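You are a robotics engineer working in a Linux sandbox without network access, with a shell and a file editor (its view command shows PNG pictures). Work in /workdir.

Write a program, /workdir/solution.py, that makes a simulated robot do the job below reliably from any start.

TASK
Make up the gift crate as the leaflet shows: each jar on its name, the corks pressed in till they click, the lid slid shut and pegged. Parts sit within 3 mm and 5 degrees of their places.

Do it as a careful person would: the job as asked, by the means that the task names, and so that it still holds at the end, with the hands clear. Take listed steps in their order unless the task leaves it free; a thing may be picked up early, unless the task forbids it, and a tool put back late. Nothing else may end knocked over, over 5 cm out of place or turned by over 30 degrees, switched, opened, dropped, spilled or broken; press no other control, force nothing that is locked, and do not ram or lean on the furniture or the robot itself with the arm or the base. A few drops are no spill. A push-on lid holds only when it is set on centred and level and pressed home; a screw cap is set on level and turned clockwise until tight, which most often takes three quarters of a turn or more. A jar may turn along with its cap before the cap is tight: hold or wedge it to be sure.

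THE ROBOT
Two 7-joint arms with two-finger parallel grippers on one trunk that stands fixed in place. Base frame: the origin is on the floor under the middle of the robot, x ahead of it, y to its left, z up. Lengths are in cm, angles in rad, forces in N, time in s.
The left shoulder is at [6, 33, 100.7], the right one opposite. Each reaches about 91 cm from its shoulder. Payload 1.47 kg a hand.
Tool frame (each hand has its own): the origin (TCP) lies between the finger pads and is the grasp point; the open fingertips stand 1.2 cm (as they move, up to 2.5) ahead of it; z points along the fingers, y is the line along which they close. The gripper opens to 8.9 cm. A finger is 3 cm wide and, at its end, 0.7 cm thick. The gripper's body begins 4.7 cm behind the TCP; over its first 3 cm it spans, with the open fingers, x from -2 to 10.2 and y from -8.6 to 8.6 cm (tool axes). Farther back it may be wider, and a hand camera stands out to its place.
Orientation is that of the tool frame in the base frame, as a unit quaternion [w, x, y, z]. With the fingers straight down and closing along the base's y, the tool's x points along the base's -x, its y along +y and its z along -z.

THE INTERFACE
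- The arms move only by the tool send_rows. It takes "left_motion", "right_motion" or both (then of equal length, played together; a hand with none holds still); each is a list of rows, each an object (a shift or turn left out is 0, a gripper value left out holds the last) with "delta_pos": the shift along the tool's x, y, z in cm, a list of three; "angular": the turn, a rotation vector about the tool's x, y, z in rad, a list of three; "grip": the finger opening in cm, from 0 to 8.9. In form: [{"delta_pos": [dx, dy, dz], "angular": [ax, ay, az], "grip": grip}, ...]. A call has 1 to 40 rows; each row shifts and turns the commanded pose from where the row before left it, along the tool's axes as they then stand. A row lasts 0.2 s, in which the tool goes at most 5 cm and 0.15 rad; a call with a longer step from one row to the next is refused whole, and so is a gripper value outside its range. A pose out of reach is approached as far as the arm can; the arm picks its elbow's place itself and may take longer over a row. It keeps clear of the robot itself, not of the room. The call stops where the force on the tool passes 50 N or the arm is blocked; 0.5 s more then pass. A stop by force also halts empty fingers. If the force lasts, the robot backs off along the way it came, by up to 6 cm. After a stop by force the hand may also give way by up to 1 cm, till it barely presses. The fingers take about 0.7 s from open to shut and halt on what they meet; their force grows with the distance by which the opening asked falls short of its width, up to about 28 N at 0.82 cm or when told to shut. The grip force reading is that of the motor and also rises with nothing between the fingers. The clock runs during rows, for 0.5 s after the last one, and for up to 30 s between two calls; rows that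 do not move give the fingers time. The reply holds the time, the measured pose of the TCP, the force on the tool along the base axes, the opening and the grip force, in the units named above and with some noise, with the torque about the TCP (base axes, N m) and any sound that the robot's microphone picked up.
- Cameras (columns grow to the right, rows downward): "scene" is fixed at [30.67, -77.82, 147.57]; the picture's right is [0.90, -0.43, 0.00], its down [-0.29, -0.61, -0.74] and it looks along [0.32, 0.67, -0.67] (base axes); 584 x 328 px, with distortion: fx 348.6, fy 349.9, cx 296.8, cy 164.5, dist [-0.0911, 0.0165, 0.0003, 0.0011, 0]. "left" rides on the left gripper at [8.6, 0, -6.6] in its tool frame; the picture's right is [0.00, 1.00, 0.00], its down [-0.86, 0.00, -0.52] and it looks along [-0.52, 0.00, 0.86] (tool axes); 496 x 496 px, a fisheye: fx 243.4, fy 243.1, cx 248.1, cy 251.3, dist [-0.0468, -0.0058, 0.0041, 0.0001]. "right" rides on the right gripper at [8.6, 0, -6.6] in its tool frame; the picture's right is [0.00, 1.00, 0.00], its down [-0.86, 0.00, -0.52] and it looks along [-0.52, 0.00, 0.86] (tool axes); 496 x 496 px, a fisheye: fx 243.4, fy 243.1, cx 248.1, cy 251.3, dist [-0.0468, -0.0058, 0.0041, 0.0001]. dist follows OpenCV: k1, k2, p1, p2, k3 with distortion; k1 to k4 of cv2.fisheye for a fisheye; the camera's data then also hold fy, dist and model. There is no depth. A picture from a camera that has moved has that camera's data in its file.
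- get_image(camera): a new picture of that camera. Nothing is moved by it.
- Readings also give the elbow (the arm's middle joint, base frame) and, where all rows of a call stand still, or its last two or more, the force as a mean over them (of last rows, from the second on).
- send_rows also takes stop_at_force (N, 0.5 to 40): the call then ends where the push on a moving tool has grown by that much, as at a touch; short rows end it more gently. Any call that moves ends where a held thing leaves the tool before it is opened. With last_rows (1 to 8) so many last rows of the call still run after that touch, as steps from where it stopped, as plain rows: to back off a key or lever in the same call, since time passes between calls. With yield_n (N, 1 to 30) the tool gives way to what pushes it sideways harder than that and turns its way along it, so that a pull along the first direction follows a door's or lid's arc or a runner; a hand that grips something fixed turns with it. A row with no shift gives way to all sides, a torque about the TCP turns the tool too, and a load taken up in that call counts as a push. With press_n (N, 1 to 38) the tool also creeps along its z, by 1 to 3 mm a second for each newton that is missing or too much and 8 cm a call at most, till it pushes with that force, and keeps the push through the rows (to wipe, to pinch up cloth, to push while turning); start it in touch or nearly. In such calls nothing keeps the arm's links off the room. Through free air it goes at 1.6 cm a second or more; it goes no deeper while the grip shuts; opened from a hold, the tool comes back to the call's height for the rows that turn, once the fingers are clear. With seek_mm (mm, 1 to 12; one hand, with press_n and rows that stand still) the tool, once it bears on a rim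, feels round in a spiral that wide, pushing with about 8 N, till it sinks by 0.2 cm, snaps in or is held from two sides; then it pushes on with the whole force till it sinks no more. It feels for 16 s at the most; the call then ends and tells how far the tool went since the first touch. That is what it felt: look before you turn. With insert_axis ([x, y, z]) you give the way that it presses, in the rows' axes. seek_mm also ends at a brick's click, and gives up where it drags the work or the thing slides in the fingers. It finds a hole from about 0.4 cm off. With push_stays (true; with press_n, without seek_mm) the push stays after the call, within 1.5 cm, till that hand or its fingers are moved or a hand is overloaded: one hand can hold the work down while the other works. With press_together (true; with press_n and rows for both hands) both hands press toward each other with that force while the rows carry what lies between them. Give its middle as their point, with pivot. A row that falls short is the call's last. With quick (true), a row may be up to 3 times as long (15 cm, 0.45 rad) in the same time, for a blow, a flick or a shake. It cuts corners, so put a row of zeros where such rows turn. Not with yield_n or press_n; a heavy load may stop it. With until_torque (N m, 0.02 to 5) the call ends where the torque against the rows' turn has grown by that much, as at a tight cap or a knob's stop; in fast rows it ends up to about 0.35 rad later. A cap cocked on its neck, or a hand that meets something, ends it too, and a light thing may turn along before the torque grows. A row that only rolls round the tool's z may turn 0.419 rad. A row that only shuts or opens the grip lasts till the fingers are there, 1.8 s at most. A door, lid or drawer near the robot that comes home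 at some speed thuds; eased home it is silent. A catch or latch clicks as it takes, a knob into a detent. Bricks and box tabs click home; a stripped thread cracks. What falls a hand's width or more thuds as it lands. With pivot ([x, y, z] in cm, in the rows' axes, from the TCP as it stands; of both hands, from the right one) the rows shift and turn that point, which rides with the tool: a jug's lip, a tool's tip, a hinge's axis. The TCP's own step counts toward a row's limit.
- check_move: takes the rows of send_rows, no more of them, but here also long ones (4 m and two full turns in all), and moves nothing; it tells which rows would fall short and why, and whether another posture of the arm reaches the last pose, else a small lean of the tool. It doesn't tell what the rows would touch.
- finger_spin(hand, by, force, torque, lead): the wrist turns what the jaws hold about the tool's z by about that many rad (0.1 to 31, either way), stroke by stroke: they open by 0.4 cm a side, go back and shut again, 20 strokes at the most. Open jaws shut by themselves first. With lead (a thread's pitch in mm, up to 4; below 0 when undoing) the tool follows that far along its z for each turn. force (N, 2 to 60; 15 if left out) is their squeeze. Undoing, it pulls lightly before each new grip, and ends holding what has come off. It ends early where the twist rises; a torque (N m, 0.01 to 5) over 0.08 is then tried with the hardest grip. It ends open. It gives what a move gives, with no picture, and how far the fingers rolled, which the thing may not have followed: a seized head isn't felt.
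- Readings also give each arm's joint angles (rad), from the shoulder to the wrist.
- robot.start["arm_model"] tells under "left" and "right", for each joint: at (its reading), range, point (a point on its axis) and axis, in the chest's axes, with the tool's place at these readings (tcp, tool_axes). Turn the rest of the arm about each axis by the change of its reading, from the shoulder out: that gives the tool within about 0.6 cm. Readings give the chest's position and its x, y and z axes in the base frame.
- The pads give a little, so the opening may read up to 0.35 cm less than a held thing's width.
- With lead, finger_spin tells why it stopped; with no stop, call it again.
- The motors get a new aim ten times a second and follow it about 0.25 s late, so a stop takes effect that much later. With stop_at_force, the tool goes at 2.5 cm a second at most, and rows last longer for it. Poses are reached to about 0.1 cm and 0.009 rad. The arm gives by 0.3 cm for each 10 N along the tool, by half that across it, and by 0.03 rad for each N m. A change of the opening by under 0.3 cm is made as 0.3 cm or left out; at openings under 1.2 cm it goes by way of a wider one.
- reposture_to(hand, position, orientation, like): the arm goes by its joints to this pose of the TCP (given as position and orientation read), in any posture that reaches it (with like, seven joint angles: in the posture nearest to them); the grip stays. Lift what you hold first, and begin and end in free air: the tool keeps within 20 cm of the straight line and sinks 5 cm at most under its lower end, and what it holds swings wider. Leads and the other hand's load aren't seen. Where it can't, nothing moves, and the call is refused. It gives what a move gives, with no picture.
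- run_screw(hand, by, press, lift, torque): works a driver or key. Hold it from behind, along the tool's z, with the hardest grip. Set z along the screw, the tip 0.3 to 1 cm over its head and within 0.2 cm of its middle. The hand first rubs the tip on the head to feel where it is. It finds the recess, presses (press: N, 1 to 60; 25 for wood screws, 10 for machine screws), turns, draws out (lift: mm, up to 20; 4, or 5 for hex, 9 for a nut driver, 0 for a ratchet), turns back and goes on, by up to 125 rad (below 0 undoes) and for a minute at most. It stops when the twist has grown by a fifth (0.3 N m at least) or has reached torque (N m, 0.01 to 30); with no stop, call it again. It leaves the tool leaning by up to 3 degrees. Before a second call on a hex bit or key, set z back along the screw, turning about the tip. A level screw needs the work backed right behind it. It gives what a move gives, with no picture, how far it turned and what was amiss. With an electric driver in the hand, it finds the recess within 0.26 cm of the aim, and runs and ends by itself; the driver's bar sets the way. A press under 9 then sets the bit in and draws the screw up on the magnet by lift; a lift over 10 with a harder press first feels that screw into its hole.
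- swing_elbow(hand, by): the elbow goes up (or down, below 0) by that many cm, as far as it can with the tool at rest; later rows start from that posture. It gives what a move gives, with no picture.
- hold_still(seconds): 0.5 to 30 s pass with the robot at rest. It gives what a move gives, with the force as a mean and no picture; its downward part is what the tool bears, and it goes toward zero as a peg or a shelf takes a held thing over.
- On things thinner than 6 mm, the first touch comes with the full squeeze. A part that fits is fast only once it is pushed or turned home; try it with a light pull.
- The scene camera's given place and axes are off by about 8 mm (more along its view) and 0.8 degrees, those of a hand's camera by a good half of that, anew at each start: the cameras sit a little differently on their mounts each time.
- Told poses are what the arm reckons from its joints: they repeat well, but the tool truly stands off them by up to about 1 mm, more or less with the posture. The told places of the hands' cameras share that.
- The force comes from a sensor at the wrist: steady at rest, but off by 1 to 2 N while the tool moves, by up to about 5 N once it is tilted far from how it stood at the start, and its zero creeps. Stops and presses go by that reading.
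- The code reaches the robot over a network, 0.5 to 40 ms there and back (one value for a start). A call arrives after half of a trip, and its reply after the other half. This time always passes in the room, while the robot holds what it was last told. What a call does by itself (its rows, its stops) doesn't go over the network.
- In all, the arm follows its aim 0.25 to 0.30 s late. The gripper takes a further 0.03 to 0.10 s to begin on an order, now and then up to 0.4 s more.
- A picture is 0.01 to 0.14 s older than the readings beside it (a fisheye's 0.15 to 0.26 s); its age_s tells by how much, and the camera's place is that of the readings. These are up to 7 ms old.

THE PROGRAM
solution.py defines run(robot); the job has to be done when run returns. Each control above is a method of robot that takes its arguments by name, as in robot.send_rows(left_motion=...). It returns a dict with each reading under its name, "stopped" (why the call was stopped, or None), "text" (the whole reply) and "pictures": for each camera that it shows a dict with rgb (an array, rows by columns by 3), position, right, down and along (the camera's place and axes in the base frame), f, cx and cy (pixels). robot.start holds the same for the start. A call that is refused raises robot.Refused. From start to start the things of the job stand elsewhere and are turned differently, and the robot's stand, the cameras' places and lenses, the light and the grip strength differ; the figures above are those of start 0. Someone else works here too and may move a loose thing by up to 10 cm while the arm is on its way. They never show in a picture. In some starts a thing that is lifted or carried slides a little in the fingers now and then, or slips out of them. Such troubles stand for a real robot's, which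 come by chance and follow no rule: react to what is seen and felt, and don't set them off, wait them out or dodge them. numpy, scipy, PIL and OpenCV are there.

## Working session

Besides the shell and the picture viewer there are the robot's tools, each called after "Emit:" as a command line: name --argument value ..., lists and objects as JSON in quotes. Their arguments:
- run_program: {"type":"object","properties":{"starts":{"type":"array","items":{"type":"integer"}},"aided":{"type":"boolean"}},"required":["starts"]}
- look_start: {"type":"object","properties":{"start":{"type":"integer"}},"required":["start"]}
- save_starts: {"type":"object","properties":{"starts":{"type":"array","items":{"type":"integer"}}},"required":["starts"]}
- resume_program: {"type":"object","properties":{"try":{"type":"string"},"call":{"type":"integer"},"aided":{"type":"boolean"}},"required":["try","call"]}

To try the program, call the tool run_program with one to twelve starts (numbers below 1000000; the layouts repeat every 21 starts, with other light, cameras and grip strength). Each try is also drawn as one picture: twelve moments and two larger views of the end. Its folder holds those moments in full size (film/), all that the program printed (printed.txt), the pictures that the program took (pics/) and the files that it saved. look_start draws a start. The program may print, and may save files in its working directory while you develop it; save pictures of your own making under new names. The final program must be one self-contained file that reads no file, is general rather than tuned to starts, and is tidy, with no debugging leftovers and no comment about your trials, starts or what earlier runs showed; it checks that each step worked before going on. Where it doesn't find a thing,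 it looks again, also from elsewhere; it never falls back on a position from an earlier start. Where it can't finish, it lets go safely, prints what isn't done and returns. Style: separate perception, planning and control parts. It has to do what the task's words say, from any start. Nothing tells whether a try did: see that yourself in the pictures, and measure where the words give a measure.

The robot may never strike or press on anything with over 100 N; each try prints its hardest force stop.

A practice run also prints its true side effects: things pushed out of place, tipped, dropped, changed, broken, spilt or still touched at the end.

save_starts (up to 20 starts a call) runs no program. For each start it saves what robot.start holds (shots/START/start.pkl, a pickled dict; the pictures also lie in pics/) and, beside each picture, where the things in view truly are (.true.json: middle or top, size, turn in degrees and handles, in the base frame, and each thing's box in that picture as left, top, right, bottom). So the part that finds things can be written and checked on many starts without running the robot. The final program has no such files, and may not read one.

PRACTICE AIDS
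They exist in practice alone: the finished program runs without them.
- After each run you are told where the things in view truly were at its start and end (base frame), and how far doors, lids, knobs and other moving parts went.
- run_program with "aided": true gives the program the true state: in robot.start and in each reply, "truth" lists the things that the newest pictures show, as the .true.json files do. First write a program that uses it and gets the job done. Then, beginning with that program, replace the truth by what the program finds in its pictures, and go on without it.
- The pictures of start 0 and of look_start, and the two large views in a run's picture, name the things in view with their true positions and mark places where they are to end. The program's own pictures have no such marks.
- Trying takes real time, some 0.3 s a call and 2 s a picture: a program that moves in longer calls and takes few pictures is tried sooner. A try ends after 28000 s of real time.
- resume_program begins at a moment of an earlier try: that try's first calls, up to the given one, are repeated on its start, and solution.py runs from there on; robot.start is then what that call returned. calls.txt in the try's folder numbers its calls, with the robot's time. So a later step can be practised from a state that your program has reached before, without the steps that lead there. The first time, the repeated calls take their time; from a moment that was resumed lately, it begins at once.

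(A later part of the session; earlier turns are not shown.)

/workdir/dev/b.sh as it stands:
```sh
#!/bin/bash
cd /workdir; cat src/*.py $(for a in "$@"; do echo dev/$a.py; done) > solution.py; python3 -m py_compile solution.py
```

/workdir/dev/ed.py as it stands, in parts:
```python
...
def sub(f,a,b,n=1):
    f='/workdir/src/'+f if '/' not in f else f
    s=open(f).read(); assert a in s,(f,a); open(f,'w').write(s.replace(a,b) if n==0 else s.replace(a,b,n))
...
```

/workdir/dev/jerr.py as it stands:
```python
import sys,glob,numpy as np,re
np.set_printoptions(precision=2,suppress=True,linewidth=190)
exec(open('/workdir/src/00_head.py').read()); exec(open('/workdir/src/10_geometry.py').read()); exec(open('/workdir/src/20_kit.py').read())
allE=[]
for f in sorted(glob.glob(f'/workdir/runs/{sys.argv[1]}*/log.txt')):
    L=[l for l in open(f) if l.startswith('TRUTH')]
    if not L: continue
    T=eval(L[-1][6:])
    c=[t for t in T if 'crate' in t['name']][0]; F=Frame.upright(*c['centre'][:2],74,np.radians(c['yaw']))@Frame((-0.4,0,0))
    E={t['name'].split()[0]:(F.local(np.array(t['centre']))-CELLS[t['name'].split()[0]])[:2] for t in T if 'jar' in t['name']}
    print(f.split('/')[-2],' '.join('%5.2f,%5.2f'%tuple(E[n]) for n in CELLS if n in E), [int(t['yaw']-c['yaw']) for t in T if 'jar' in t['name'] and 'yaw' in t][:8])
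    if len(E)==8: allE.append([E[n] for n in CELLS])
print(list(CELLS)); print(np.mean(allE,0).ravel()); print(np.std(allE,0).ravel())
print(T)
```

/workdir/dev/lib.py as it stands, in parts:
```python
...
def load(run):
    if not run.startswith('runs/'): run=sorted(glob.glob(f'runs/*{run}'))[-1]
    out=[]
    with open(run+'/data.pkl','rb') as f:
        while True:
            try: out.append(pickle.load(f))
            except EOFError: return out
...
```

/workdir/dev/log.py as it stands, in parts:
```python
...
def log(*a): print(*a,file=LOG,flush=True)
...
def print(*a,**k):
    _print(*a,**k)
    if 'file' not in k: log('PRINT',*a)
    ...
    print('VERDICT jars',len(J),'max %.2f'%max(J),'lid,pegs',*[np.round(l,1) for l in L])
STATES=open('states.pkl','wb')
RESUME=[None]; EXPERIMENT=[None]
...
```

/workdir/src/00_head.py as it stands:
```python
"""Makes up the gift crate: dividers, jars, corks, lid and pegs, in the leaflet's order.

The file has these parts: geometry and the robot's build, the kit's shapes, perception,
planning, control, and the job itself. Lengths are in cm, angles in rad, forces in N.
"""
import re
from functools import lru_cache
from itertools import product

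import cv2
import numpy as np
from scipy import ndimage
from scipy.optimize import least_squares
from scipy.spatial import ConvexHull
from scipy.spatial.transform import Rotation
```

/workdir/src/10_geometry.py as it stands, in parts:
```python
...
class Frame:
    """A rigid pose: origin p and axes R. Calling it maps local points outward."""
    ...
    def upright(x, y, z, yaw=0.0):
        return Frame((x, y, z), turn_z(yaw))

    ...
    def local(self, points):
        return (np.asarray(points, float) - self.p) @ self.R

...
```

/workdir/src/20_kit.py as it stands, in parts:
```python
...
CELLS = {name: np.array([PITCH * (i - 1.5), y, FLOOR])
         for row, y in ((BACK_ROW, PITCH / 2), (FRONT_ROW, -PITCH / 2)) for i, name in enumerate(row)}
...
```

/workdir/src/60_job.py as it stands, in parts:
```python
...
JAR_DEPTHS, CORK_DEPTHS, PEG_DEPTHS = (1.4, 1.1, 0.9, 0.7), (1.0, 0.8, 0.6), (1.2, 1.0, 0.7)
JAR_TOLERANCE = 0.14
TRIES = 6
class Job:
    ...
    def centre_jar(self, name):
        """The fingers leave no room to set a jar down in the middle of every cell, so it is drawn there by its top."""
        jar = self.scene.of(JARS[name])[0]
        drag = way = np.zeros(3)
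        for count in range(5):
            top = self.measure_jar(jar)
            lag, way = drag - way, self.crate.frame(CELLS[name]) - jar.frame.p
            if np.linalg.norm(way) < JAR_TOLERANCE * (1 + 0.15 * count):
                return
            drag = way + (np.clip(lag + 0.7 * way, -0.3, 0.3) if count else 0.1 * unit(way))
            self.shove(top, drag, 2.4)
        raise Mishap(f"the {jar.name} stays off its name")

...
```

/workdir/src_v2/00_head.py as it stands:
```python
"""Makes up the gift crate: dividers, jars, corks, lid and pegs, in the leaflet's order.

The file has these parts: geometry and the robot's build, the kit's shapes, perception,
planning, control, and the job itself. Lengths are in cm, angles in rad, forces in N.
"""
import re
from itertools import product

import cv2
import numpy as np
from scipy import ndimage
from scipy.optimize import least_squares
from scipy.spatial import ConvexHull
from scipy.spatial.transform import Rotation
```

View /workdir/v/a.png

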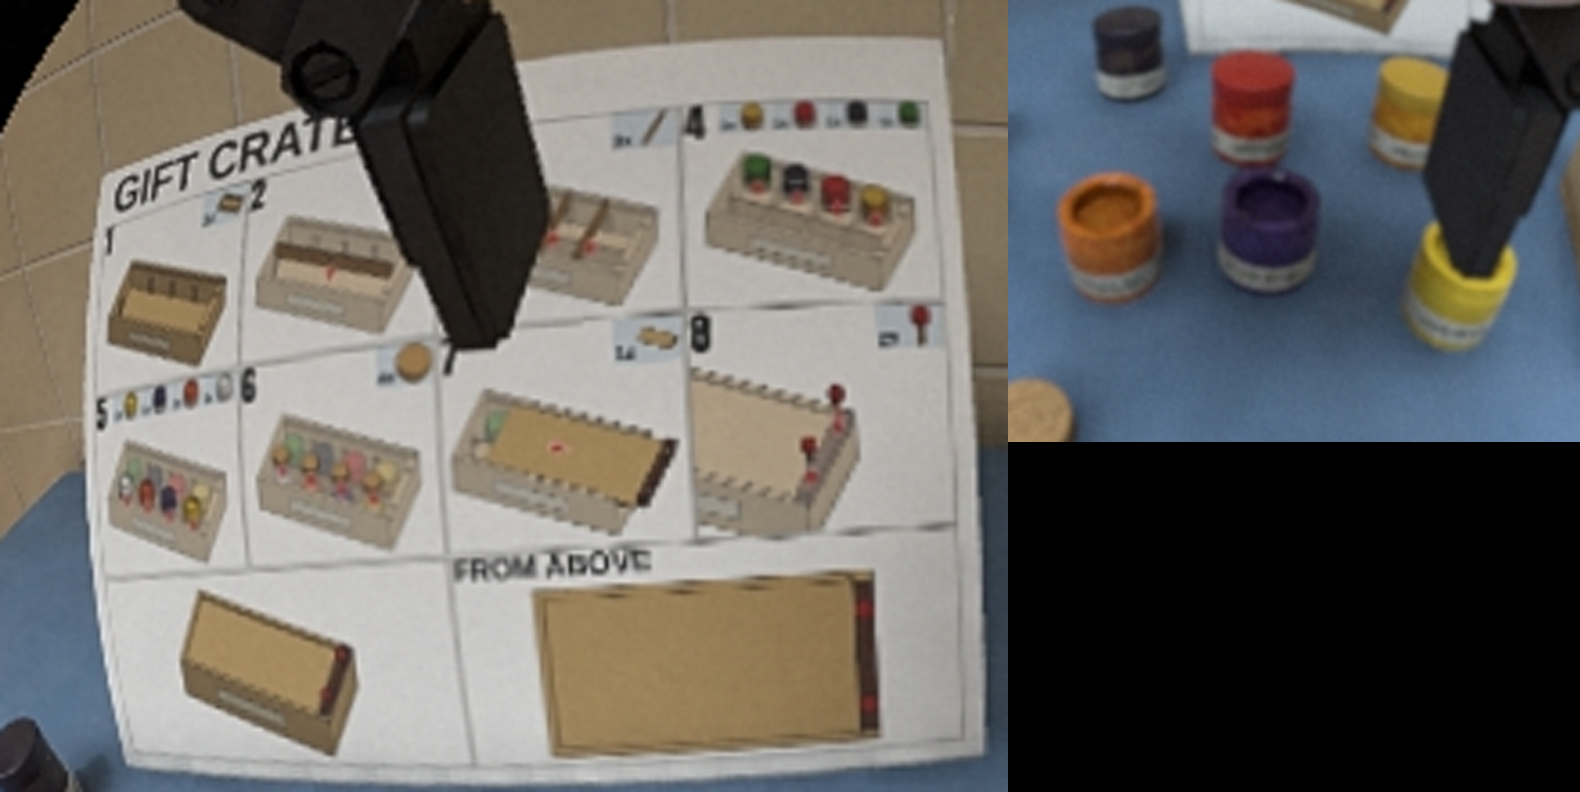

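```bash
cd /workdir
cat > dev/jerr2.py <<'P'
import sys,glob,numpy as np,re,pickle
from scipy.optimize import least_squares
np.set_printoptions(precision=2,suppress=True,linewidth=190)
exec(open('/workdir/src/00_head.py').read()); exec(open('/workdir/src/10_geometry.py').read()); exec(open('/workdir/src/20_kit.py').read())
D=[];O=[];TT=[]
for f in sorted(glob.glob(f'/workdir/runs/{sys.argv[1]}*/log.txt')):
    L=[l for l in open(f) if l.startswith('TRUTH')]
    if not L: continue
    T=eval(L[-1][6:]); h=open(f.replace('log.txt','states.pkl'),'rb')
    try:
        while 1: d=pickle.load(h)
    except EOFError: pass
    own={n.split()[0]:fr[0][:2] for n,fr,*_ in d['state']['things'] if 'jar' in n}
    c=[t for t in T if 'crate' in t['name']][0]
    # crate pose from crate, dividers, lid, pegs
    J={t['name'].split()[0]:np.array(t['centre']) for t in T if 'jar' in t['name']}
    if len(J)<8: continue
    def res(x):
        F=Frame.upright(x[0],x[1],74,x[2]); r=[(F((0.4,0,0))-c['centre'])[:2]/0.029,[(x[2]-np.radians(c['yaw']))/0.005]]
        for t in T:
            q=F.local(np.array(t['centre']))
            if 'short' in t['name']: r.append([(q[0]-6.4*round(q[0]/6.4))/0.06,q[1]/0.045])
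            if 'long' in t['name']: r.append(q[:2]/0.05)
            if 'peg' in t['name']: r.append([(q[0]-13.6)/0.06,(abs(q[1])-4)/0.06])
        return np.concatenate(r)
    x=least_squares(res,[*c['centre'][:2],np.radians(c['yaw'])]).x; F=Frame.upright(x[0],x[1],74,x[2])
    t=np.array([F.local(J[n])[:2]-CELLS[n][:2] for n in CELLS]); o=np.array([own[n]-CELLS[n][:2] for n in CELLS])
    print(f.split('/')[-2],'true',np.linalg.norm(t,axis=1),'own',np.linalg.norm(o,axis=1)); D.append(t-o); O.append(o); TT.append(t)
for n,A in (('true-own',D),('own',O),('true',TT)): print(n,'mean',np.mean(A,0).ravel(),'\n     std ',np.std(A,0).ravel())
P
python3 dev/jerr2.py 026
```

```text
026_start63 true [0.08 0.04 0.07 0.05 0.2  0.12 0.12 0.11] own [0.04 0.05 0.05 0.02 0.13 0.06 0.09 0.07]
026_start64 true [0.07 0.13 0.04 0.08 0.12 0.1  0.07 0.17] own [0.08 0.05 0.03 0.07 0.1  0.04 0.06 0.13]
026_start65 true [0.15 0.05 0.18 0.1  0.08 0.05 0.09 0.15] own [0.04 0.11 0.04 0.12 0.07 0.02 0.04 0.13]
026_start66 true [0.1  0.05 0.02 0.06 0.11 0.15 0.09 0.07] own [0.14 0.02 0.03 0.08 0.09 0.12 0.08 0.06]
026_start67 true [0.11 0.04 0.11 0.05 0.15 0.1  0.13 0.09] own [0.07 0.02 0.11 0.06 0.1  0.09 0.13 0.09]
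026_start68 true [0.04 0.06 0.13 0.1  0.05 0.07 0.09 0.05] own [0.03 0.07 0.06 0.11 0.07 0.07 0.12 0.07]
026_start69 true [0.04 0.05 0.08 0.19 0.08 0.06 0.16 0.08] own [0.01 0.06 0.07 0.12 0.06 0.1  0.14 0.13]
026_start70 true [0.09 0.03 0.11 0.12 0.14 0.15 0.04 0.13] own [0.08 0.08 0.07 0.13 0.11 0.1  0.07 0.1 ]
026_start71 true [0.2  0.05 0.09 0.04 0.26 0.14 0.08 0.06] own [0.14 0.1  0.1  0.02 0.13 0.1  0.09 0.12]
026_start72 true [0.05 0.1  0.11 0.12 0.15 0.15 0.13 0.07] own [0.04 0.08 0.07 0.08 0.13 0.11 0.08 0.09]
026_start73 true [0.11 0.   0.11 0.14 0.08 0.09 0.13 0.11] own [0.12 0.05 0.09 0.12 0.1  0.01 0.1  0.13]
026_start74 true [0.08 0.14 0.16 0.09 0.03 0.12 0.14 0.07] own [0.06 0.11 0.12 0.08 0.01 0.06 0.1  0.13]
true-own mean [-0.   -0.01  0.02  0.01  0.01  0.01 -0.    0.04  0.01 -0.    0.05  0.    0.02  0.03  0.01 -0.  ] 
     std  [0.07 0.04 0.04 0.04 0.04 0.06 0.02 0.05 0.05 0.05 0.04 0.03 0.04 0.03 0.03 0.02]
own mean [-0.    0.   -0.01 -0.05  0.01 -0.02 -0.   -0.03  0.06 -0.01  0.02  0.   -0.01  0.05 -0.09  0.04] 
     std  [0.07 0.04 0.04 0.04 0.03 0.06 0.07 0.05 0.05 0.05 0.06 0.05 0.06 0.05 0.03 0.03]
true mean [-0.01 -0.01  0.01 -0.03  0.02 -0.01 -0.01  0.02  0.07 -0.01  0.07  0.    0.01  0.07 -0.08  0.04] 
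     std  [0.09 0.06 0.05 0.05 0.04 0.1  0.07 0.07 0.08 0.08 0.08 0.05 0.06 0.06 0.02 0.05]
```

```bash
cd /workdir; cat > dev/jerr3.py <<'P'
exec(open('/workdir/dev/lib.py').read())
D=load(sys.argv[1])
for d in D[-int(sys.argv[2]):]:
    T=d['truth']; c=[t for t in T if 'crate' in t['name']]
    if not c: continue
    c=c[0]; own={n:(p,R) for n,p,R,_ in d['things']}
    print(d['n'],d['side'][0],d['where'][:28],'crate',c['centre'][:2],c['yaw'],'own',Frame(*own['crate'])((0.4,0,0))[:2].round(2),round(np.degrees(Frame(*own['crate']).yaw),2),
      *[(t['name'][:4],t['centre'][:2],own[t['name']][0][:2].round(2)) for t in T if t['name'] in sys.argv[3:]])
P
python3 dev/jerr3.py 026_start71 34 'salt jar' 'pesto jar' | sed 's/array//g' | cut -c1-210
```

```text
106 r press_cork:2313>measure_jar: crate [71.7, -3.2] -89.0 own [71.69 -3.23] -88.81 ('pest', [74.6, 6.7], ([74.6,  6.7])) ('salt', [68.3, 6.6], ([68.15,  6.62]))
107 l set_cork:2301>fetch:2186>loc crate [71.7, -3.2] -89.0 own [71.63 -3.24] -88.81 ('pest', [74.6, 6.8], ([74.55,  6.69])) ('salt', [68.3, 6.6], ([68.09,  6.61]))
108 l set_cork:2301>fetch:2192>tak crate [71.7, -3.2] -89.0 own [71.63 -3.24] -88.81 ('pest', [74.6, 6.8], ([74.55,  6.69])) ('salt', [68.3, 6.6], ([68.09,  6.61]))
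109 l set_cork:2303>hover:2160>loo crate [71.7, -3.2] -89.0 own [71.63 -3.24] -88.81 ('pest', [74.6, 6.8], ([74.55,  6.69])) ('salt', [68.3, 6.6], ([68.09,  6.61]))
110 r press_cork:2313>measure_jar: crate [71.7, -3.2] -89.0 own [71.65 -3.27] -88.77 ('pest', [74.6, 6.8], ([74.56,  6.66])) ('salt', [68.3, 6.6], ([68.11,  6.58]))
111 l centre_jar:2290>measure_jar: crate [71.7, -3.2] -89.0 own [71.64 -3.26] -88.86 ('pest', [74.6, 6.8], ([74.56,  6.67])) ('salt', [68.3, 6.6], ([68.11,  6.6 ]))
112 l centre_jar:2290>measure_jar: crate [71.7, -3.2] -89.0 own [71.68 -3.25] -88.8 ('pest', [74.6, 6.8], ([74.6,  6.7])) ('salt', [68.3, 6.6], ([68.13,  6.61]))
113 l centre_jar:2290>measure_jar: crate [71.7, -3.2] -89.0 own [71.7  -3.25] -88.78 ('pest', [74.7, 6.8], ([74.62,  6.69])) ('salt', [68.3, 6.6], ([68.16,  6.6 ]))
114 r centre_jar:2290>measure_jar: crate [71.7, -3.2] -89.0 own [71.7  -3.29] -88.76 ('pest', [74.7, 6.8], ([74.61,  6.66])) ('salt', [68.3, 6.6], ([68.15,  6.56]))
115 r centre_jar:2290>measure_jar: crate [71.7, -3.2] -89.0 own [71.62 -3.22] -88.77 ('pest', [74.7, 6.8], ([74.54,  6.73])) ('salt', [68.3, 6.6], ([68.08,  6.63]))
116 l centre_jar:2290>measure_jar: crate [71.7, -3.2] -89.0 own [71.65 -3.18] -88.76 ('pest', [74.7, 6.8], ([74.57,  6.77])) ('salt', [68.3, 6.6], ([68.11,  6.67]))
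117 l centre_jar:2290>measure_jar: crate [71.7, -3.2] -89.0 own [71.72 -3.27] -88.8 ('pest', [74.7, 6.8], ([74.64,  6.67])) ('salt', [68.3, 6.6], ([68.28,  6.53]))
118 l centre_jar:2290>measure_jar: crate [71.7, -3.2] -89.0 own [71.72 -3.3 ] -88.82 ('pest', [74.7, 6.8], ([74.65,  6.64])) ('salt', [68.3, 6.6], ([68.29,  6.5 ]))
119 r centre_jar:2290>measure_jar: crate [71.7, -3.2] -89.0 own [71.71 -3.29] -88.83 ('pest', [74.7, 6.8], ([74.64,  6.65])) ('salt', [68.3, 6.6], ([68.28,  6.51]))
120 r centre_jar:2290>measure_jar: crate [71.7, -3.2] -89.0 own [71.66 -3.25] -88.84 ('pest', [74.7, 6.8], ([74.59,  6.69])) ('salt', [68.3, 6.6], ([68.23,  6.55]))
121 r centre_jar:2290>measure_jar: crate [71.7, -3.2] -89.0 own [71.67 -3.22] -88.81 ('pest', [74.7, 6.8], ([74.59,  6.73])) ('salt', [68.3, 6.6], ([68.23,  6.58]))
122 r start_lid:2340>locate:1958>g crate [71.7, -3.2] -89.0 own [71.65 -3.23] -88.86 ('pest', [74.7, 6.8], ([74.59,  6.71])) ('salt', [68.3, 6.6], ([68.22,  6.57]))
123 r start_lid:2341>locate:1958>g crate [71.7, -3.2] -89.0 own [71.64 -3.2 ] -88.82 ('pest', [74.7, 6.8], ([74.57,  6.74])) ('salt', [68.3, 6.6], ([68.21,  6.6 ]))
124 r start_lid:2342>take:2062>loo crate [71.7, -3.2] -89.0 own [71.64 -3.2 ] -88.82 ('pest', [74.7, 6.8], ([74.57,  6.74])) ('salt', [68.3, 6.6], ([68.21,  6.6 ]))
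125 r start_lid:2345>check_hold:19 crate [71.7, -3.2] -89.0 own [71.64 -3.2 ] -88.82 ('pest', [74.7, 6.8], ([74.57,  6.74])) ('salt', [68.3, 6.6], ([68.21,  6.6 ]))
126 l start_lid:2346>brace:2330>lo crate [71.7, -3.2] -89.0 own [71.64 -3.2 ] -88.82 ('pest', [74.7, 6.8], ([74.57,  6.74])) ('salt', [68.3, 6.6], ([68.21,  6.6 ]))
127 r shut_lid:2361>locate:1958>gl crate [71.7, -3.2] -89.0 own [71.69 -3.28] -88.82 ('pest', [74.7, 6.8], ([74.62,  6.66])) ('salt', [68.3, 6.6], ([68.26,  6.52]))
128 r shut_lid:2362>look_at:1872>l crate [71.7, -3.2] -89.0 own [71.62 -3.22] -88.83 ('pest', [74.7, 6.8], ([74.55,  6.72])) ('salt', [68.3, 6.6], ([68.19,  6.58]))
129 l shut_lid:2371>brace:2330>loo crate [71.7, -3.2] -89.0 own [71.62 -3.22] -88.83 ('pest', [74.7, 6.8], ([74.55,  6.72])) ('salt', [68.3, 6.6], ([68.19,  6.58]))
130 r shut_lid:2361>locate:1958>gl crate [71.8, -2.9] -89.0 own [71.73 -3.23] -88.83 ('pest', [74.7, 7.0], ([74.66,  6.71])) ('salt', [68.3, 6.8], ([68.3 ,  6.57]))
131 r shut_lid:2362>look_at:1872>l crate [71.8, -2.9] -89.0 own [71.66 -2.99] -88.77 ('pest', [74.7, 7.0], ([74.58,  6.96])) ('salt', [68.3, 6.8], ([68.22,  6.81]))
132 r set_peg:2400>fetch:2186>loca crate [71.8, -2.9] -89.0 own [71.65 -2.99] -88.76 ('pest', [74.7, 7.0], ([74.57,  6.96])) ('salt', [68.3, 6.8], ([68.21,  6.81]))
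133 r set_peg:2400>fetch:2192>take crate [71.8, -2.9] -89.0 own [71.65 -2.99] -88.76 ('pest', [74.7, 7.0], ([74.57,  6.96])) ('salt', [68.3, 6.8], ([68.21,  6.81]))
134 r set_peg:2400>insert_peg:2388 crate [71.8, -2.9] -89.0 own [71.65 -2.99] -88.76 ('pest', [74.7, 7.0], ([74.57,  6.96])) ('salt', [68.3, 6.8], ([68.21,  6.81]))
135 l set_peg:2400>insert_peg:2388 crate [71.8, -2.9] -89.0 own [71.65 -2.99] -88.76 ('pest', [74.7, 7.0], ([74.57,  6.96])) ('salt', [68.3, 6.8], ([68.21,  6.81]))
136 r set_peg:2400>fetch:2186>loca crate [71.8, -2.9] -89.0 own [71.65 -2.99] -88.76 ('pest', [74.7, 7.0], ([74.57,  6.96])) ('salt', [68.3, 6.8], ([68.21,  6.81]))
137 r set_peg:2400>fetch:2192>take crate [71.8, -2.9] -89.0 own [71.65 -2.99] -88.76 ('pest', [74.7, 7.0], ([74.57,  6.96])) ('salt', [68.3, 6.8], ([68.21,  6.81]))
138 r set_peg:2400>insert_peg:2388 crate [71.8, -2.9] -89.0 own [71.65 -2.99] -88.76 ('pest', [74.7, 7.0], ([74.57,  6.96])) ('salt', [68.3, 6.8], ([68.21,  6.81]))
139 l set_peg:2400>insert_peg:2388 crate [71.8, -2.9] -89.0 own [71.65 -2.99] -88.76 ('pest', [74.7, 7.0], ([74.57,  6.96])) ('salt', [68.3, 6.8], ([68.21,  6.81]))
```

```bash
cd /workdir; cat > dev/jerr4.py <<'P'
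exec(open('/workdir/dev/lib.py').read())
import glob
for f in sorted(glob.glob(f'/workdir/runs/{sys.argv[1]}*')):
    D=load(f.split('/')[-1]); a=[d for d in D if 'measure_jar' in d['where']][-1]['truth']; b=eval([l for l in open(f+'/log.txt') if l.startswith('TRUTH')][-1][6:])
    def mv(keys):
        out=[]
        for t in a:
            if any(k in t['name'] for k in keys):
                c=[np.subtract(u['centre'],t['centre'])[:2] for u in b if u['name']==t['name']]
                if c: out.append(min(c,key=np.linalg.norm))
        return np.mean(out,0)
    j,c=mv(['jar']),mv(['crate','divider']); print(f[-7:],'crate',c.round(2),'jars rel',(j-c).round(2))
P
python3 dev/jerr4.py 026
```

```text
start63 crate [0.02 0.2 ] jars rel [0.02 0.  ]
start64 crate [0.   0.22] jars rel [-0.01  0.04]
start65 crate [-0.02 -0.08] jars rel [0.02 0.08]
start66 crate [0.02 0.16] jars rel [0.   0.02]
start67 crate [0.02 0.2 ] jars rel [-0.02  0.02]
start68 crate [0.02 0.2 ] jars rel [-0.01 -0.02]
start69 crate [-0.06  0.3 ] jars rel [ 0.04 -0.06]
start70 crate [0.  0.1] jars rel [0.01 0.  ]
start71 crate [0.06 0.3 ] jars rel [-0.03 -0.06]
start72 crate [0.   0.34] jars rel [-0.01 -0.  ]
start73 crate [0.02 0.2 ] jars rel [0.   0.04]
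start74 crate [0.   0.22] jars rel [-0.03  0.02]
```

```bash
cd /workdir; cat dev/force.py; cat src/33_fallen.py; cat dev/l.sh
```

```text
# practice: lets things fall 0.5-6 s after they are lifted; a part that can't be recovered is skipped
import os
RNG=np.random.default_rng(int(os.getcwd().split('start')[-1])+1000*int(os.path.basename(os.getcwd())[:3]))
ODDS={'fit_divider':0.35,'pack_jar':0.6,'set_cork':0.6,'start_lid':0.5,'set_peg':0.6}
ARMED=[False]; DUE=[None]; SPAN=[0.5,6.0]
_close=Hand.close_on
def close_on(h,plan):
    r=_close(h,plan)
    if r and ARMED[0]: ARMED[0]=False; DUE[0]=LAST[0]['time_s']+max(RNG.uniform(*SPAN),RNG.uniform(*SPAN))
    return r
Hand.close_on=close_on
_send=Hand.send
def send(h,rows,goal=None,**o):
    if not h.hold and not h.scene.held and not ARMED[0] and 'close_on' not in where(): DUE[0]=None
    if h.hold and DUE[0] is not None and not o:
        k=max(0,int((DUE[0]-LAST[0]['time_s'])/0.2)-1)
        if k<len(rows):
            DUE[0]=None; rows=[dict(r) for r in rows[:k+3]]; rows[k]['grip']=h.opening+0.7; name=h.scene.held.name
            try: _send(h,rows+[{}],None); _send(h,[{'grip':0.0},{},{},{}],None)
            finally: log('DROP',name,'call',NCALL[0],h.pose.p)
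            raise Mishap('the forced drop left it in the fingers')
    return _send(h,rows,goal,**o)
Hand.send=send
_attempt=DevJob.attempt
def attempt(s,what,step,*a):
    if step==s.let_go: return _attempt(s,what,step,*a)
    ARMED[0]=RNG.random()<ODDS.get(step.__name__,0); DUE[0]=None
    try: ok=_attempt(s,what,step,*a)
    except (IndexError,ValueError) as e:
        log('ERROR',traceback.format_exc()); ok=False
    if not ok:
        log('GAVEUP',what,step.__name__); _print('gave up',what)
        if step.__name__ not in ('pack_jar','centre_jar','set_cork','press_cork','set_peg'): return False
        s.scene.things=[t for t in s.scene.things if not t.lost]
    return True
DevJob.attempt=attempt
def print(*a,**k):
    if 'file' in k: return _print(*a,**k)
    log('PRINT',*a)
    if 'Trouble' not in str(a[0]): _print(*a)


class Evidence:
    """What in a view speaks for a fallen part: edges, and its colours, where nothing known explains them."""

    def __init__(self, view, sketch, known):
        self.view, self.sketch = view, sketch
        eye, rays = view.eye.p, view.rays()[::2, ::2]
        depth = (TABLE_TOP - eye[2]) / np.minimum(rays[..., 2], -1e-3)
        likeness = {colour: view.likeness(colour)[::2, ::2] for colour in COLOURS}
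        explained = 1.0 * ((eye + rays * depth[..., None])[..., 0] < TABLE_EDGE + 1)
        for solid, colours in known:
            near = rays @ unit(solid.frame.p - eye) > np.cos(solid.size_from(eye))
            entry = np.full_like(depth, np.inf)
            entry[near] = solid.entry(eye, rays[near])
            explained = np.where(entry < depth, np.max([likeness[colour] for colour in colours], 0), explained)
            depth = np.minimum(depth, entry)
        self.depth = (depth * view.sees(eye + 15.0 * rays, margin=0.3)).astype(np.float32)
        explained = np.maximum(explained, likeness["table"])
        self.tints = np.dstack([likeness[colour] - 0.7 * explained for colour in sketch.palette]).astype(np.float32)
        down, right = np.gradient(view.smooth / (view.smooth.mean(-1, keepdims=True) + 60), axis=(0, 1))
        doubled = ((right + 1j * down) ** 2).sum(-1)
        doubled /= np.abs(doubled) + 0.03 ** 2
        expected = self.edges_of([solid for solid, _ in known])
        doubled -= expected * np.maximum((doubled * expected.conj()).real, 0)
        self.edges = np.dstack([doubled.real, doubled.imag]).astype(np.float32)

    def edges_of(self, solids):
        """A picture of the solids' edges, each pixel a complex number with twice the angle of its edge's normal."""
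        view, picture = self.view, np.zeros(self.view.rgb.shape[:2], complex)
        lines = [line(a, b, 0.06) for solid in solids for a, b in solid.edges(view.eye.p)]
        starts, ends = (np.vstack([points[part] for points in lines]) for part in (slice(-1), slice(1, None)))
        pixels = view.project(starts)
        seen = np.linalg.norm(starts - view.eye.p, axis=1) < view.lookup(self.depth, pixels / 2) + 0.8
        steps = (view.project(ends) - pixels)[seen] @ (1j, -1)
        columns, rows = np.clip(np.round(pixels[seen]).astype(int), 0, len(picture) - 1).T
        np.add.at(picture, (rows, columns), steps ** 2 / (np.abs(steps) + 1e-9))
        picture = 9.0 * ndimage.gaussian_filter(picture, 2.0)
        return picture / np.maximum(np.abs(picture), 1.0)

    def scores(self, middles, axes, blur, round):
        """How well the sketch matches at each of these poses, and how much of it shows, with the view blurred."""
        view, sketch = self.view, self.sketch
        towards = view.eye.p - middles
        facing = (unit(towards)[:, None] @ axes)[:, 0]
        if round:
            axes = axes @ turn(np.arctan2(facing[:, 1], facing[:, 0])[:, None] * UP)
            facing = (unit(towards)[:, None] @ axes)[:, 0]

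        def place(points):
            offsets = turned(points - sketch.middle, axes) - towards[:, None]
            pixels = view.project((view.eye.p + offsets).astype(np.float32))
            return pixels, np.linalg.norm(offsets, axis=-1) < view.lookup(self.depth, pixels / 2) + 0.7

        pixels, seen = place(sketch.dabs)
        tints = view.lookup(cv2.GaussianBlur(self.tints, (0, 0), blur / 2), pixels / 2).reshape(*seen.shape, -1)
        weights = sketch.areas * np.maximum(facing @ sketch.normals.T, 0)
        tint = (tints[:, np.arange(seen.shape[1]), sketch.colours] * weights * seen).sum(1) / (weights.sum(1) + 0.05 * sketch.areas.sum())

        pixels, seen = place(sketch.strokes)
        ways = unit(place(sketch.strokes + 0.1 * sketch.ways)[0] - pixels)
        edges = view.lookup(cv2.GaussianBlur(self.edges, (0, 0), blur), pixels) * np.hypot(1, blur / 2.5)
        agree = edges[..., 0] * (ways[..., 1] ** 2 - ways[..., 0] ** 2) - 2 * edges[..., 1] * ways[..., 0] * ways[..., 1]
        weights = sketch.lengths * np.clip(0.5 + 3 * np.maximum(*(facing @ side.T for side in sketch.sides)), 0, 1)
        edge = ((np.minimum(agree, 0.8) - 0.15) * weights * seen).sum(1) / (weights.sum(1) + 1e-6)
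        return 0.4 * tint + edge


def drawn_in(hulls, by):
    """Hulls around their middles, made narrower in plan; a pose that is about right then clears the walls beside it."""
    share = 1 - np.minimum(0.6, by / (np.linalg.norm(hulls[..., :2], axis=-1, keepdims=True) + 1e-6))
    return np.concatenate([hulls[..., :2] * share, hulls[..., 2:]], -1)


def unrest(hulls, middles, hard, soft, slack):
    """How far each pose is from a state of rest: sunk into a hard relief, or not borne on all sides by a soft one."""
    aloft = np.maximum(soft.room((hulls + middles[:, None])[:, :, None]) - slack, 0)
    borne = (hulls @ ring(1.0, 0.0, 8).T - 3.0 * aloft[..., None]).max(1).min(-1)
    sunk = -hard.room(drawn_in(hulls, slack) + middles[:, None])
    borne = np.minimum(borne, 2.0 * (middles[:, 0] - TABLE_EDGE))
    return 1.5 * np.maximum(sunk - slack, 0) + 0.5 * np.clip(-borne - slack - 0.15, 0, 4)


def scatter(random, hull, round, relief, centre, reach, count=15000):
    """Middles and axes of a part let down at random onto a relief; most are then rocked till they lie low."""
    def axes_of(angles):
        return Rotation.from_euler("ZYX", angles).as_matrix().astype(np.float32)

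    def heights(angles):
        return -relief.room(drawn_in(turned(hull, axes_of(angles)), 0.9) + spots[:, None])

    spots = np.c_[centre[:2] + random.uniform(-reach, reach, (count, 2)), np.zeros(count)].astype(np.float32)
    rocked = random.random(count) < (0.4 if round else 0.7)
    roll = np.where(rocked, random.uniform(0, 4, count), random.integers(4, size=count)) * np.pi / 2
    angles = np.c_[random.uniform(0, 2 * np.pi, count), np.zeros(count), roll]
    lowest = heights(angles)
    for step in np.geomspace(0.5, 0.1, 14):
        varied = angles + random.normal(0, step, (count, 3)) * rocked[:, None] * (0.0, 0.5 * (not round), 1.0)
        height = heights(varied)
        angles, lowest = np.where((height < lowest)[:, None], varied, angles), np.minimum(height, lowest)
    return spots + lowest[:, None] * UP, axes_of(angles)


def seek_fallen(views, shape, known, hard, soft, centre, reach):
    """The likeliest poses of a part that may lie any way up on anything, as (score, frame).

    Each of many poses drawn at random is varied, less and less, while the poorer ones drop out.
    """
    random, sketch = np.random.default_rng(0), shape.sketch
    evidence = [Evidence(view, sketch, known) for view in views]
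    hull, size = (sketch.hull - sketch.middle).astype(np.float32), np.abs(sketch.hull - sketch.middle).max()
    lever = np.full(3, size) if shape.round else np.array([1.8, size, size])
    middles, axes = map(np.vstack, zip(*(scatter(random, hull, shape.round, relief, centre, reach) for relief in (hard, soft))))
    brood = 1
    for step, keep in zip(np.geomspace(0.8, 0.05, 15), np.geomspace(1000, 12, 15).astype(int)):
        scores = np.mean([e.scores(middles, axes, max(1.0, 7 * step), shape.round) for e in evidence], 0)
        scores -= 0.15 * unrest(turned(hull, axes), middles, hard, soft, 0.15 + step)
        kept = scores.reshape(-1, brood).argmax(1) + np.arange(0, len(scores), brood)
        kept = kept[np.argsort(-scores[kept])[:keep]]
        found = [(scores[k], Frame(middles[k] - axes[k] @ sketch.middle, axes[k])) for k in kept[:12]]
        brood = 16 if keep > 100 else 40
        kept = np.repeat(kept, brood)
        varied = random.normal(0, step, (len(kept), 6)) * (random.random((len(kept), 6)) < 0.6)
        varied[::brood] = 0.0
        flips = np.pi * (np.arange(len(kept)) % 8 == 1)[:, None] * (1, 0, 0)
        middles, axes = middles[kept] + varied[:, :3], axes[kept] @ turn(varied[:, 3:] / lever) @ turn(flips)
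    return found


def unwedged(frame, hull, relief):
    """The frame, moved the least way sideways that takes a part out of the walls beside it."""
    ways = np.vstack([np.zeros(3)] + [ring(length, 0.0, 16) for length in np.arange(0.1, 0.9, 0.1)])
    return frame.shifted(ways[np.argmax(relief.room(frame(hull) + ways[:, None]) > -0.5)])


def fit_fallen(views, shape, frame, blockers, hard, relief):
    """Fits a fallen part freely, and then as standing or lying level if that does about as well."""
    def fit(frame, turns):
        freedoms = [(0, 0.3), (1, 0.3), (2, 0.3)] + [(axis, 0.1) for axis in turns]
        return Fit(views, shape, frame, freedoms, blockers, (3, 2), Frame(frame(middle)), shape.silhouette)

    middle = shape.sketch.middle
    best = fit(frame, (3, 4, 5))
    axes = best.frame.R
    if shape.round:
        axes = axes @ turn_z(heading(axes[2]))
    k = np.abs(axes[2]).argmax()
    lean = np.cross(axes[:, k] * np.sign(axes[2, k]), UP)
    if np.linalg.norm(lean) < 0.25 + shape.slope:
        level = turn(unit(lean) * np.arcsin(np.linalg.norm(lean))) @ axes @ turn((0.0, shape.slope * (k == 0), 0.0))
        other = fit(Frame(best.frame(middle) - level @ middle, level), (5,))
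        if other.count > 0.92 * best.count:
            best = other
    else:
        best.frame = Frame(best.frame.p, axes)
    if shape.round:
        best.frame = unwedged(best.frame, shape.hull, hard)
    hull = best.frame(shape.hull)
    hull = hull[hull[:, 0] >= min(TABLE_EDGE + 1.5, hull[:, 0].max())]
    room = relief.room(hull)
    best.frame = best.frame.raised(max(TABLE_TOP - hull[:, 2].min(), -room * (abs(room) < 0.35)))
    return best


def slots_up(views, shape, frame, blockers):
    """A divider's frame, turned over if its slots show better from the other edge."""
    def contrast(frame):
        total = 0.0
        for view in views:
            points = frame(shape.slots[:, None] + np.multiply.outer((-0.5, -0.1, 0.0, 0.1, 0.5), (1, 0, 0)))
            seen = view.sees(points[:, 2], blockers)
            before, *slot, after = np.moveaxis(view.sample(view.rgb, points), 1, 0)
            sides = np.array([np.linalg.norm(slot - side, axis=-1) for side in (before, after)]).min(0).max(0)
            total += np.sum(seen * np.minimum(sides / (before + after + 20).mean(-1), 0.25)) * abs(unit(frame.local(view.eye.p))[1])
        return total * (1.0 + 0.5 * frame.R[2, 2])

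    return max(frame, frame @ Frame((0, 0, DIVIDER_HEIGHT), FINGERS_DOWN), key=contrast)


def find_anywhere(views, shape, known, stands, centre):
    """How sure the views are that a part lies near a point, and its frame; known solids come with their colours."""
    solids = [solid for solid, _ in known]
    hard = Relief([solid.grown(-0.1) for solid in solids if solid not in stands], 0.0)
    soft = Relief([Solid(solid.frame, solid.half + (0.35, 0.35, 0.0), solid.round) for solid in solids], 0.0)
    relief, fits, seen = Relief(solids, -0.1), [], []
    for score, frame in seek_fallen(views, shape, known, hard, soft, centre, 12.0):
        middle = frame(shape.sketch.middle)
        if all(np.linalg.norm(middle - other) > 0.6 for other in seen) and len(seen) < 3:
            fit = fit_fallen(views, shape, frame, solids, hard, relief)
            fits, seen = fits + [(score * min(1.0, fit.share / 0.8) ** 2, fit.frame)], seen + [middle]
    score, frame = max(fits, key=lambda fit: fit[0])
    return score, slots_up(views, shape, frame, solids) if len(shape.slots) else frame
#!/bin/bash
# l.sh run from to [width] : log lines between call numbers, shortened
f=$(ls -d runs/*$1 | tail -1)/log.txt
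awk -v a=$2 -v b=$3 '/^#[0-9]+ /{n=substr($1,2)+0} n>=a&&n<=b' $f | sed -E 's/:[0-9]+//g; '"${5:-s/J\[[^]]*\]//;}"' s/>(travel>move|rise>move)/>mv/; s/look_at>look/look_at/; s/ +/ /g; s/\[ /[/g; s/ \]/]/g; s/stopped in row [0-9]+ \([a-z ]+\): the force on the tool changed.*/TOUCH/; s/ (r|l) [a-z_]+>([a-z_]+>[a-z_>]+)/ \1 \2/; s/-0\. /0 /g; s/\. / /g; s/\.\]/]/g' | cut -c1-${4:-170}
```

```bash
cd /workdir; python3 - <<'P'
exec(open('dev/ed.py').read())
import inspect
print(open('dev/ed.py').read())
P
awk 'length>120' src/*.py | wc -l;  awk 'length>130' src/*.py | wc -l
```

```text
import re
def sub(f,a,b,n=1):
    f='/workdir/src/'+f if '/' not in f else f
    s=open(f).read(); assert a in s,(f,a); open(f,'w').write(s.replace(a,b) if n==0 else s.replace(a,b,n))
def cut(f,a,b,new):
    """replace from marker a up to (not including) marker b"""
    f='/workdir/src/'+f if '/' not in f else f
    s=open(f).read(); i=s.index(a); j=len(s) if b is None else s.index(b,i+1); open(f,'w').write(s[:i]+new+s[j:])

21
2
```

```bash
cd /workdir; rm -rf src_v2; cp -r src src_v2; python3 - <<'P'
exec(open('dev/ed.py').read())
sub('60_job.py','JAR_TOLERANCE = 0.14','JAR_TOLERANCE = 0.12')
sub('60_job.py','(1 + 0.15 * count)','(1 + 0.2 * count)')
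P
grep -n '.\{121,\}' src/*.py | cut -c1-170; dev/b.sh log force
```

```text
src/20_kit.py:118:        dabs += [(spin @ p, spin @ n, length * p[0], colour) for p, n, length, colour in zip(middles, normals, lengths, colours)
src/20_kit.py:120:        strokes += [(spin @ p, spin[:, 1], 0.7 * p[0], spin @ a, spin @ b) for p, a, b in zip(corners[1:], normals, normals[1:])
src/20_kit.py:134:    strokes += [((x + dx, 0, z), UP, 0.7, *faces) for x, dx in product(slots, (-0.2, 0.2)) for z in np.linspace(*slot_zs, 4)[1:3]]
src/20_kit.py:223:    profile = [(0, 0), (2.05, 0), (2.1, 0.5), (2.1, 1.9), (radius, top)] + [(1.46, top)] * (name in FRONT_ROW) + [(0, top)]
src/20_kit.py:237:    profile = [(0, 0), (1.35, 0), (1.42, CORK_PLUG), (CORK_RADIUS, CORK_PLUG), (CORK_RADIUS, CORK_HEIGHT), (0, CORK_HEIGHT)]
src/30_perception.py:75:                if np.arccos(np.clip(unit(solid.frame.p - self.eye.p) @ ahead, -1, 1)) < width + solid.size_from(self.eye.p)]
src/30_perception.py:294:    fits = [Fit([view], CRATE, frame.raised(dz), sliding(CRATE) + [(2, 1.5), (3, 0.03), (4, 0.03)], (), (20, 12, 6, 3, 2))
src/33_fallen.py:58:        tint = (tints[:, np.arange(seen.shape[1]), sketch.colours] * weights * seen).sum(1) / (weights.sum(1) + 0.05 * sketch.areas.sum())
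src/33_fallen.py:63:        agree = edges[..., 0] * (ways[..., 1] ** 2 - ways[..., 0] ** 2) - 2 * edges[..., 1] * ways[..., 0] * ways[..., 1]
src/33_fallen.py:113:    middles, axes = map(np.vstack, zip(*(scatter(random, hull, shape.round, relief, centre, reach) for relief in (hard, soft))))
src/33_fallen.py:174:            total += np.sum(seen * np.minimum(sides / (before + after + 20).mean(-1), 0.25)) * abs(unit(frame.local(view.eye.p))[1])
src/40_planning.py:242:                options.append(Option(a + b + 2.0 * blocked, side, grip=grip, width=width, opening=opening, journey=journey))
src/45_rescue.py:86:        able = (stretch(hold.side, p, tool) < MAX_STRETCH - 3) & (tool[:, 2, 2] < 0.1) & (twist < 2.3) & (forearm[:, 2] < 0.85)
src/45_rescue.py:97:    for spot, yaw in product(free_spots(scene, thing, near, 3.2), np.radians((0, 25, -25, 50, -50, 75, -75, 100, -100))):
src/45_rescue.py:113:        ways = [way for way in ring(length, 0.0, 8) if min(tight.room(hull + k * way) for k in (0.4, 0.7, 1.0)) > room - 0.2]
src/50_control.py:90:            if not 0.3 < np.linalg.norm(self.pose.p - poses[-1].p) < 3.5 or np.linalg.norm(self.reading("wrist_force")) > 8:
src/55_survey.py:42:        places = sorted((np.array([x, y, 0.0]) for _, x, y in LOOKOUTS), key=lambda place: np.hypot(*(place - last)[:2]))
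src/55_survey.py:98:            view = hand.look(calibration_poses(side, crate.frame.p + UP)[k - 1]) if k else hand.look_at(crate.frame.p, 28.0)
src/60_job.py:300:            return need(plan_touch(hand.side, tips, self.crate.frame.yaw + np.pi / 2), "the crate's end is out of reach")
src/60_job.py:322:                if hand.creep(along(LID_TRAVEL - 4.0, -sink), 4.0, 0.15) and hand.creep(along(LID_TRAVEL - 9.0, 0.0), 5.0):
src/60_job.py:387:        steps += [(f"short divider {k + 2}", self.fit_divider, SHORT_DIVIDER, Frame.upright(k * PITCH, 0, FLOOR, np.pi / 2))
```

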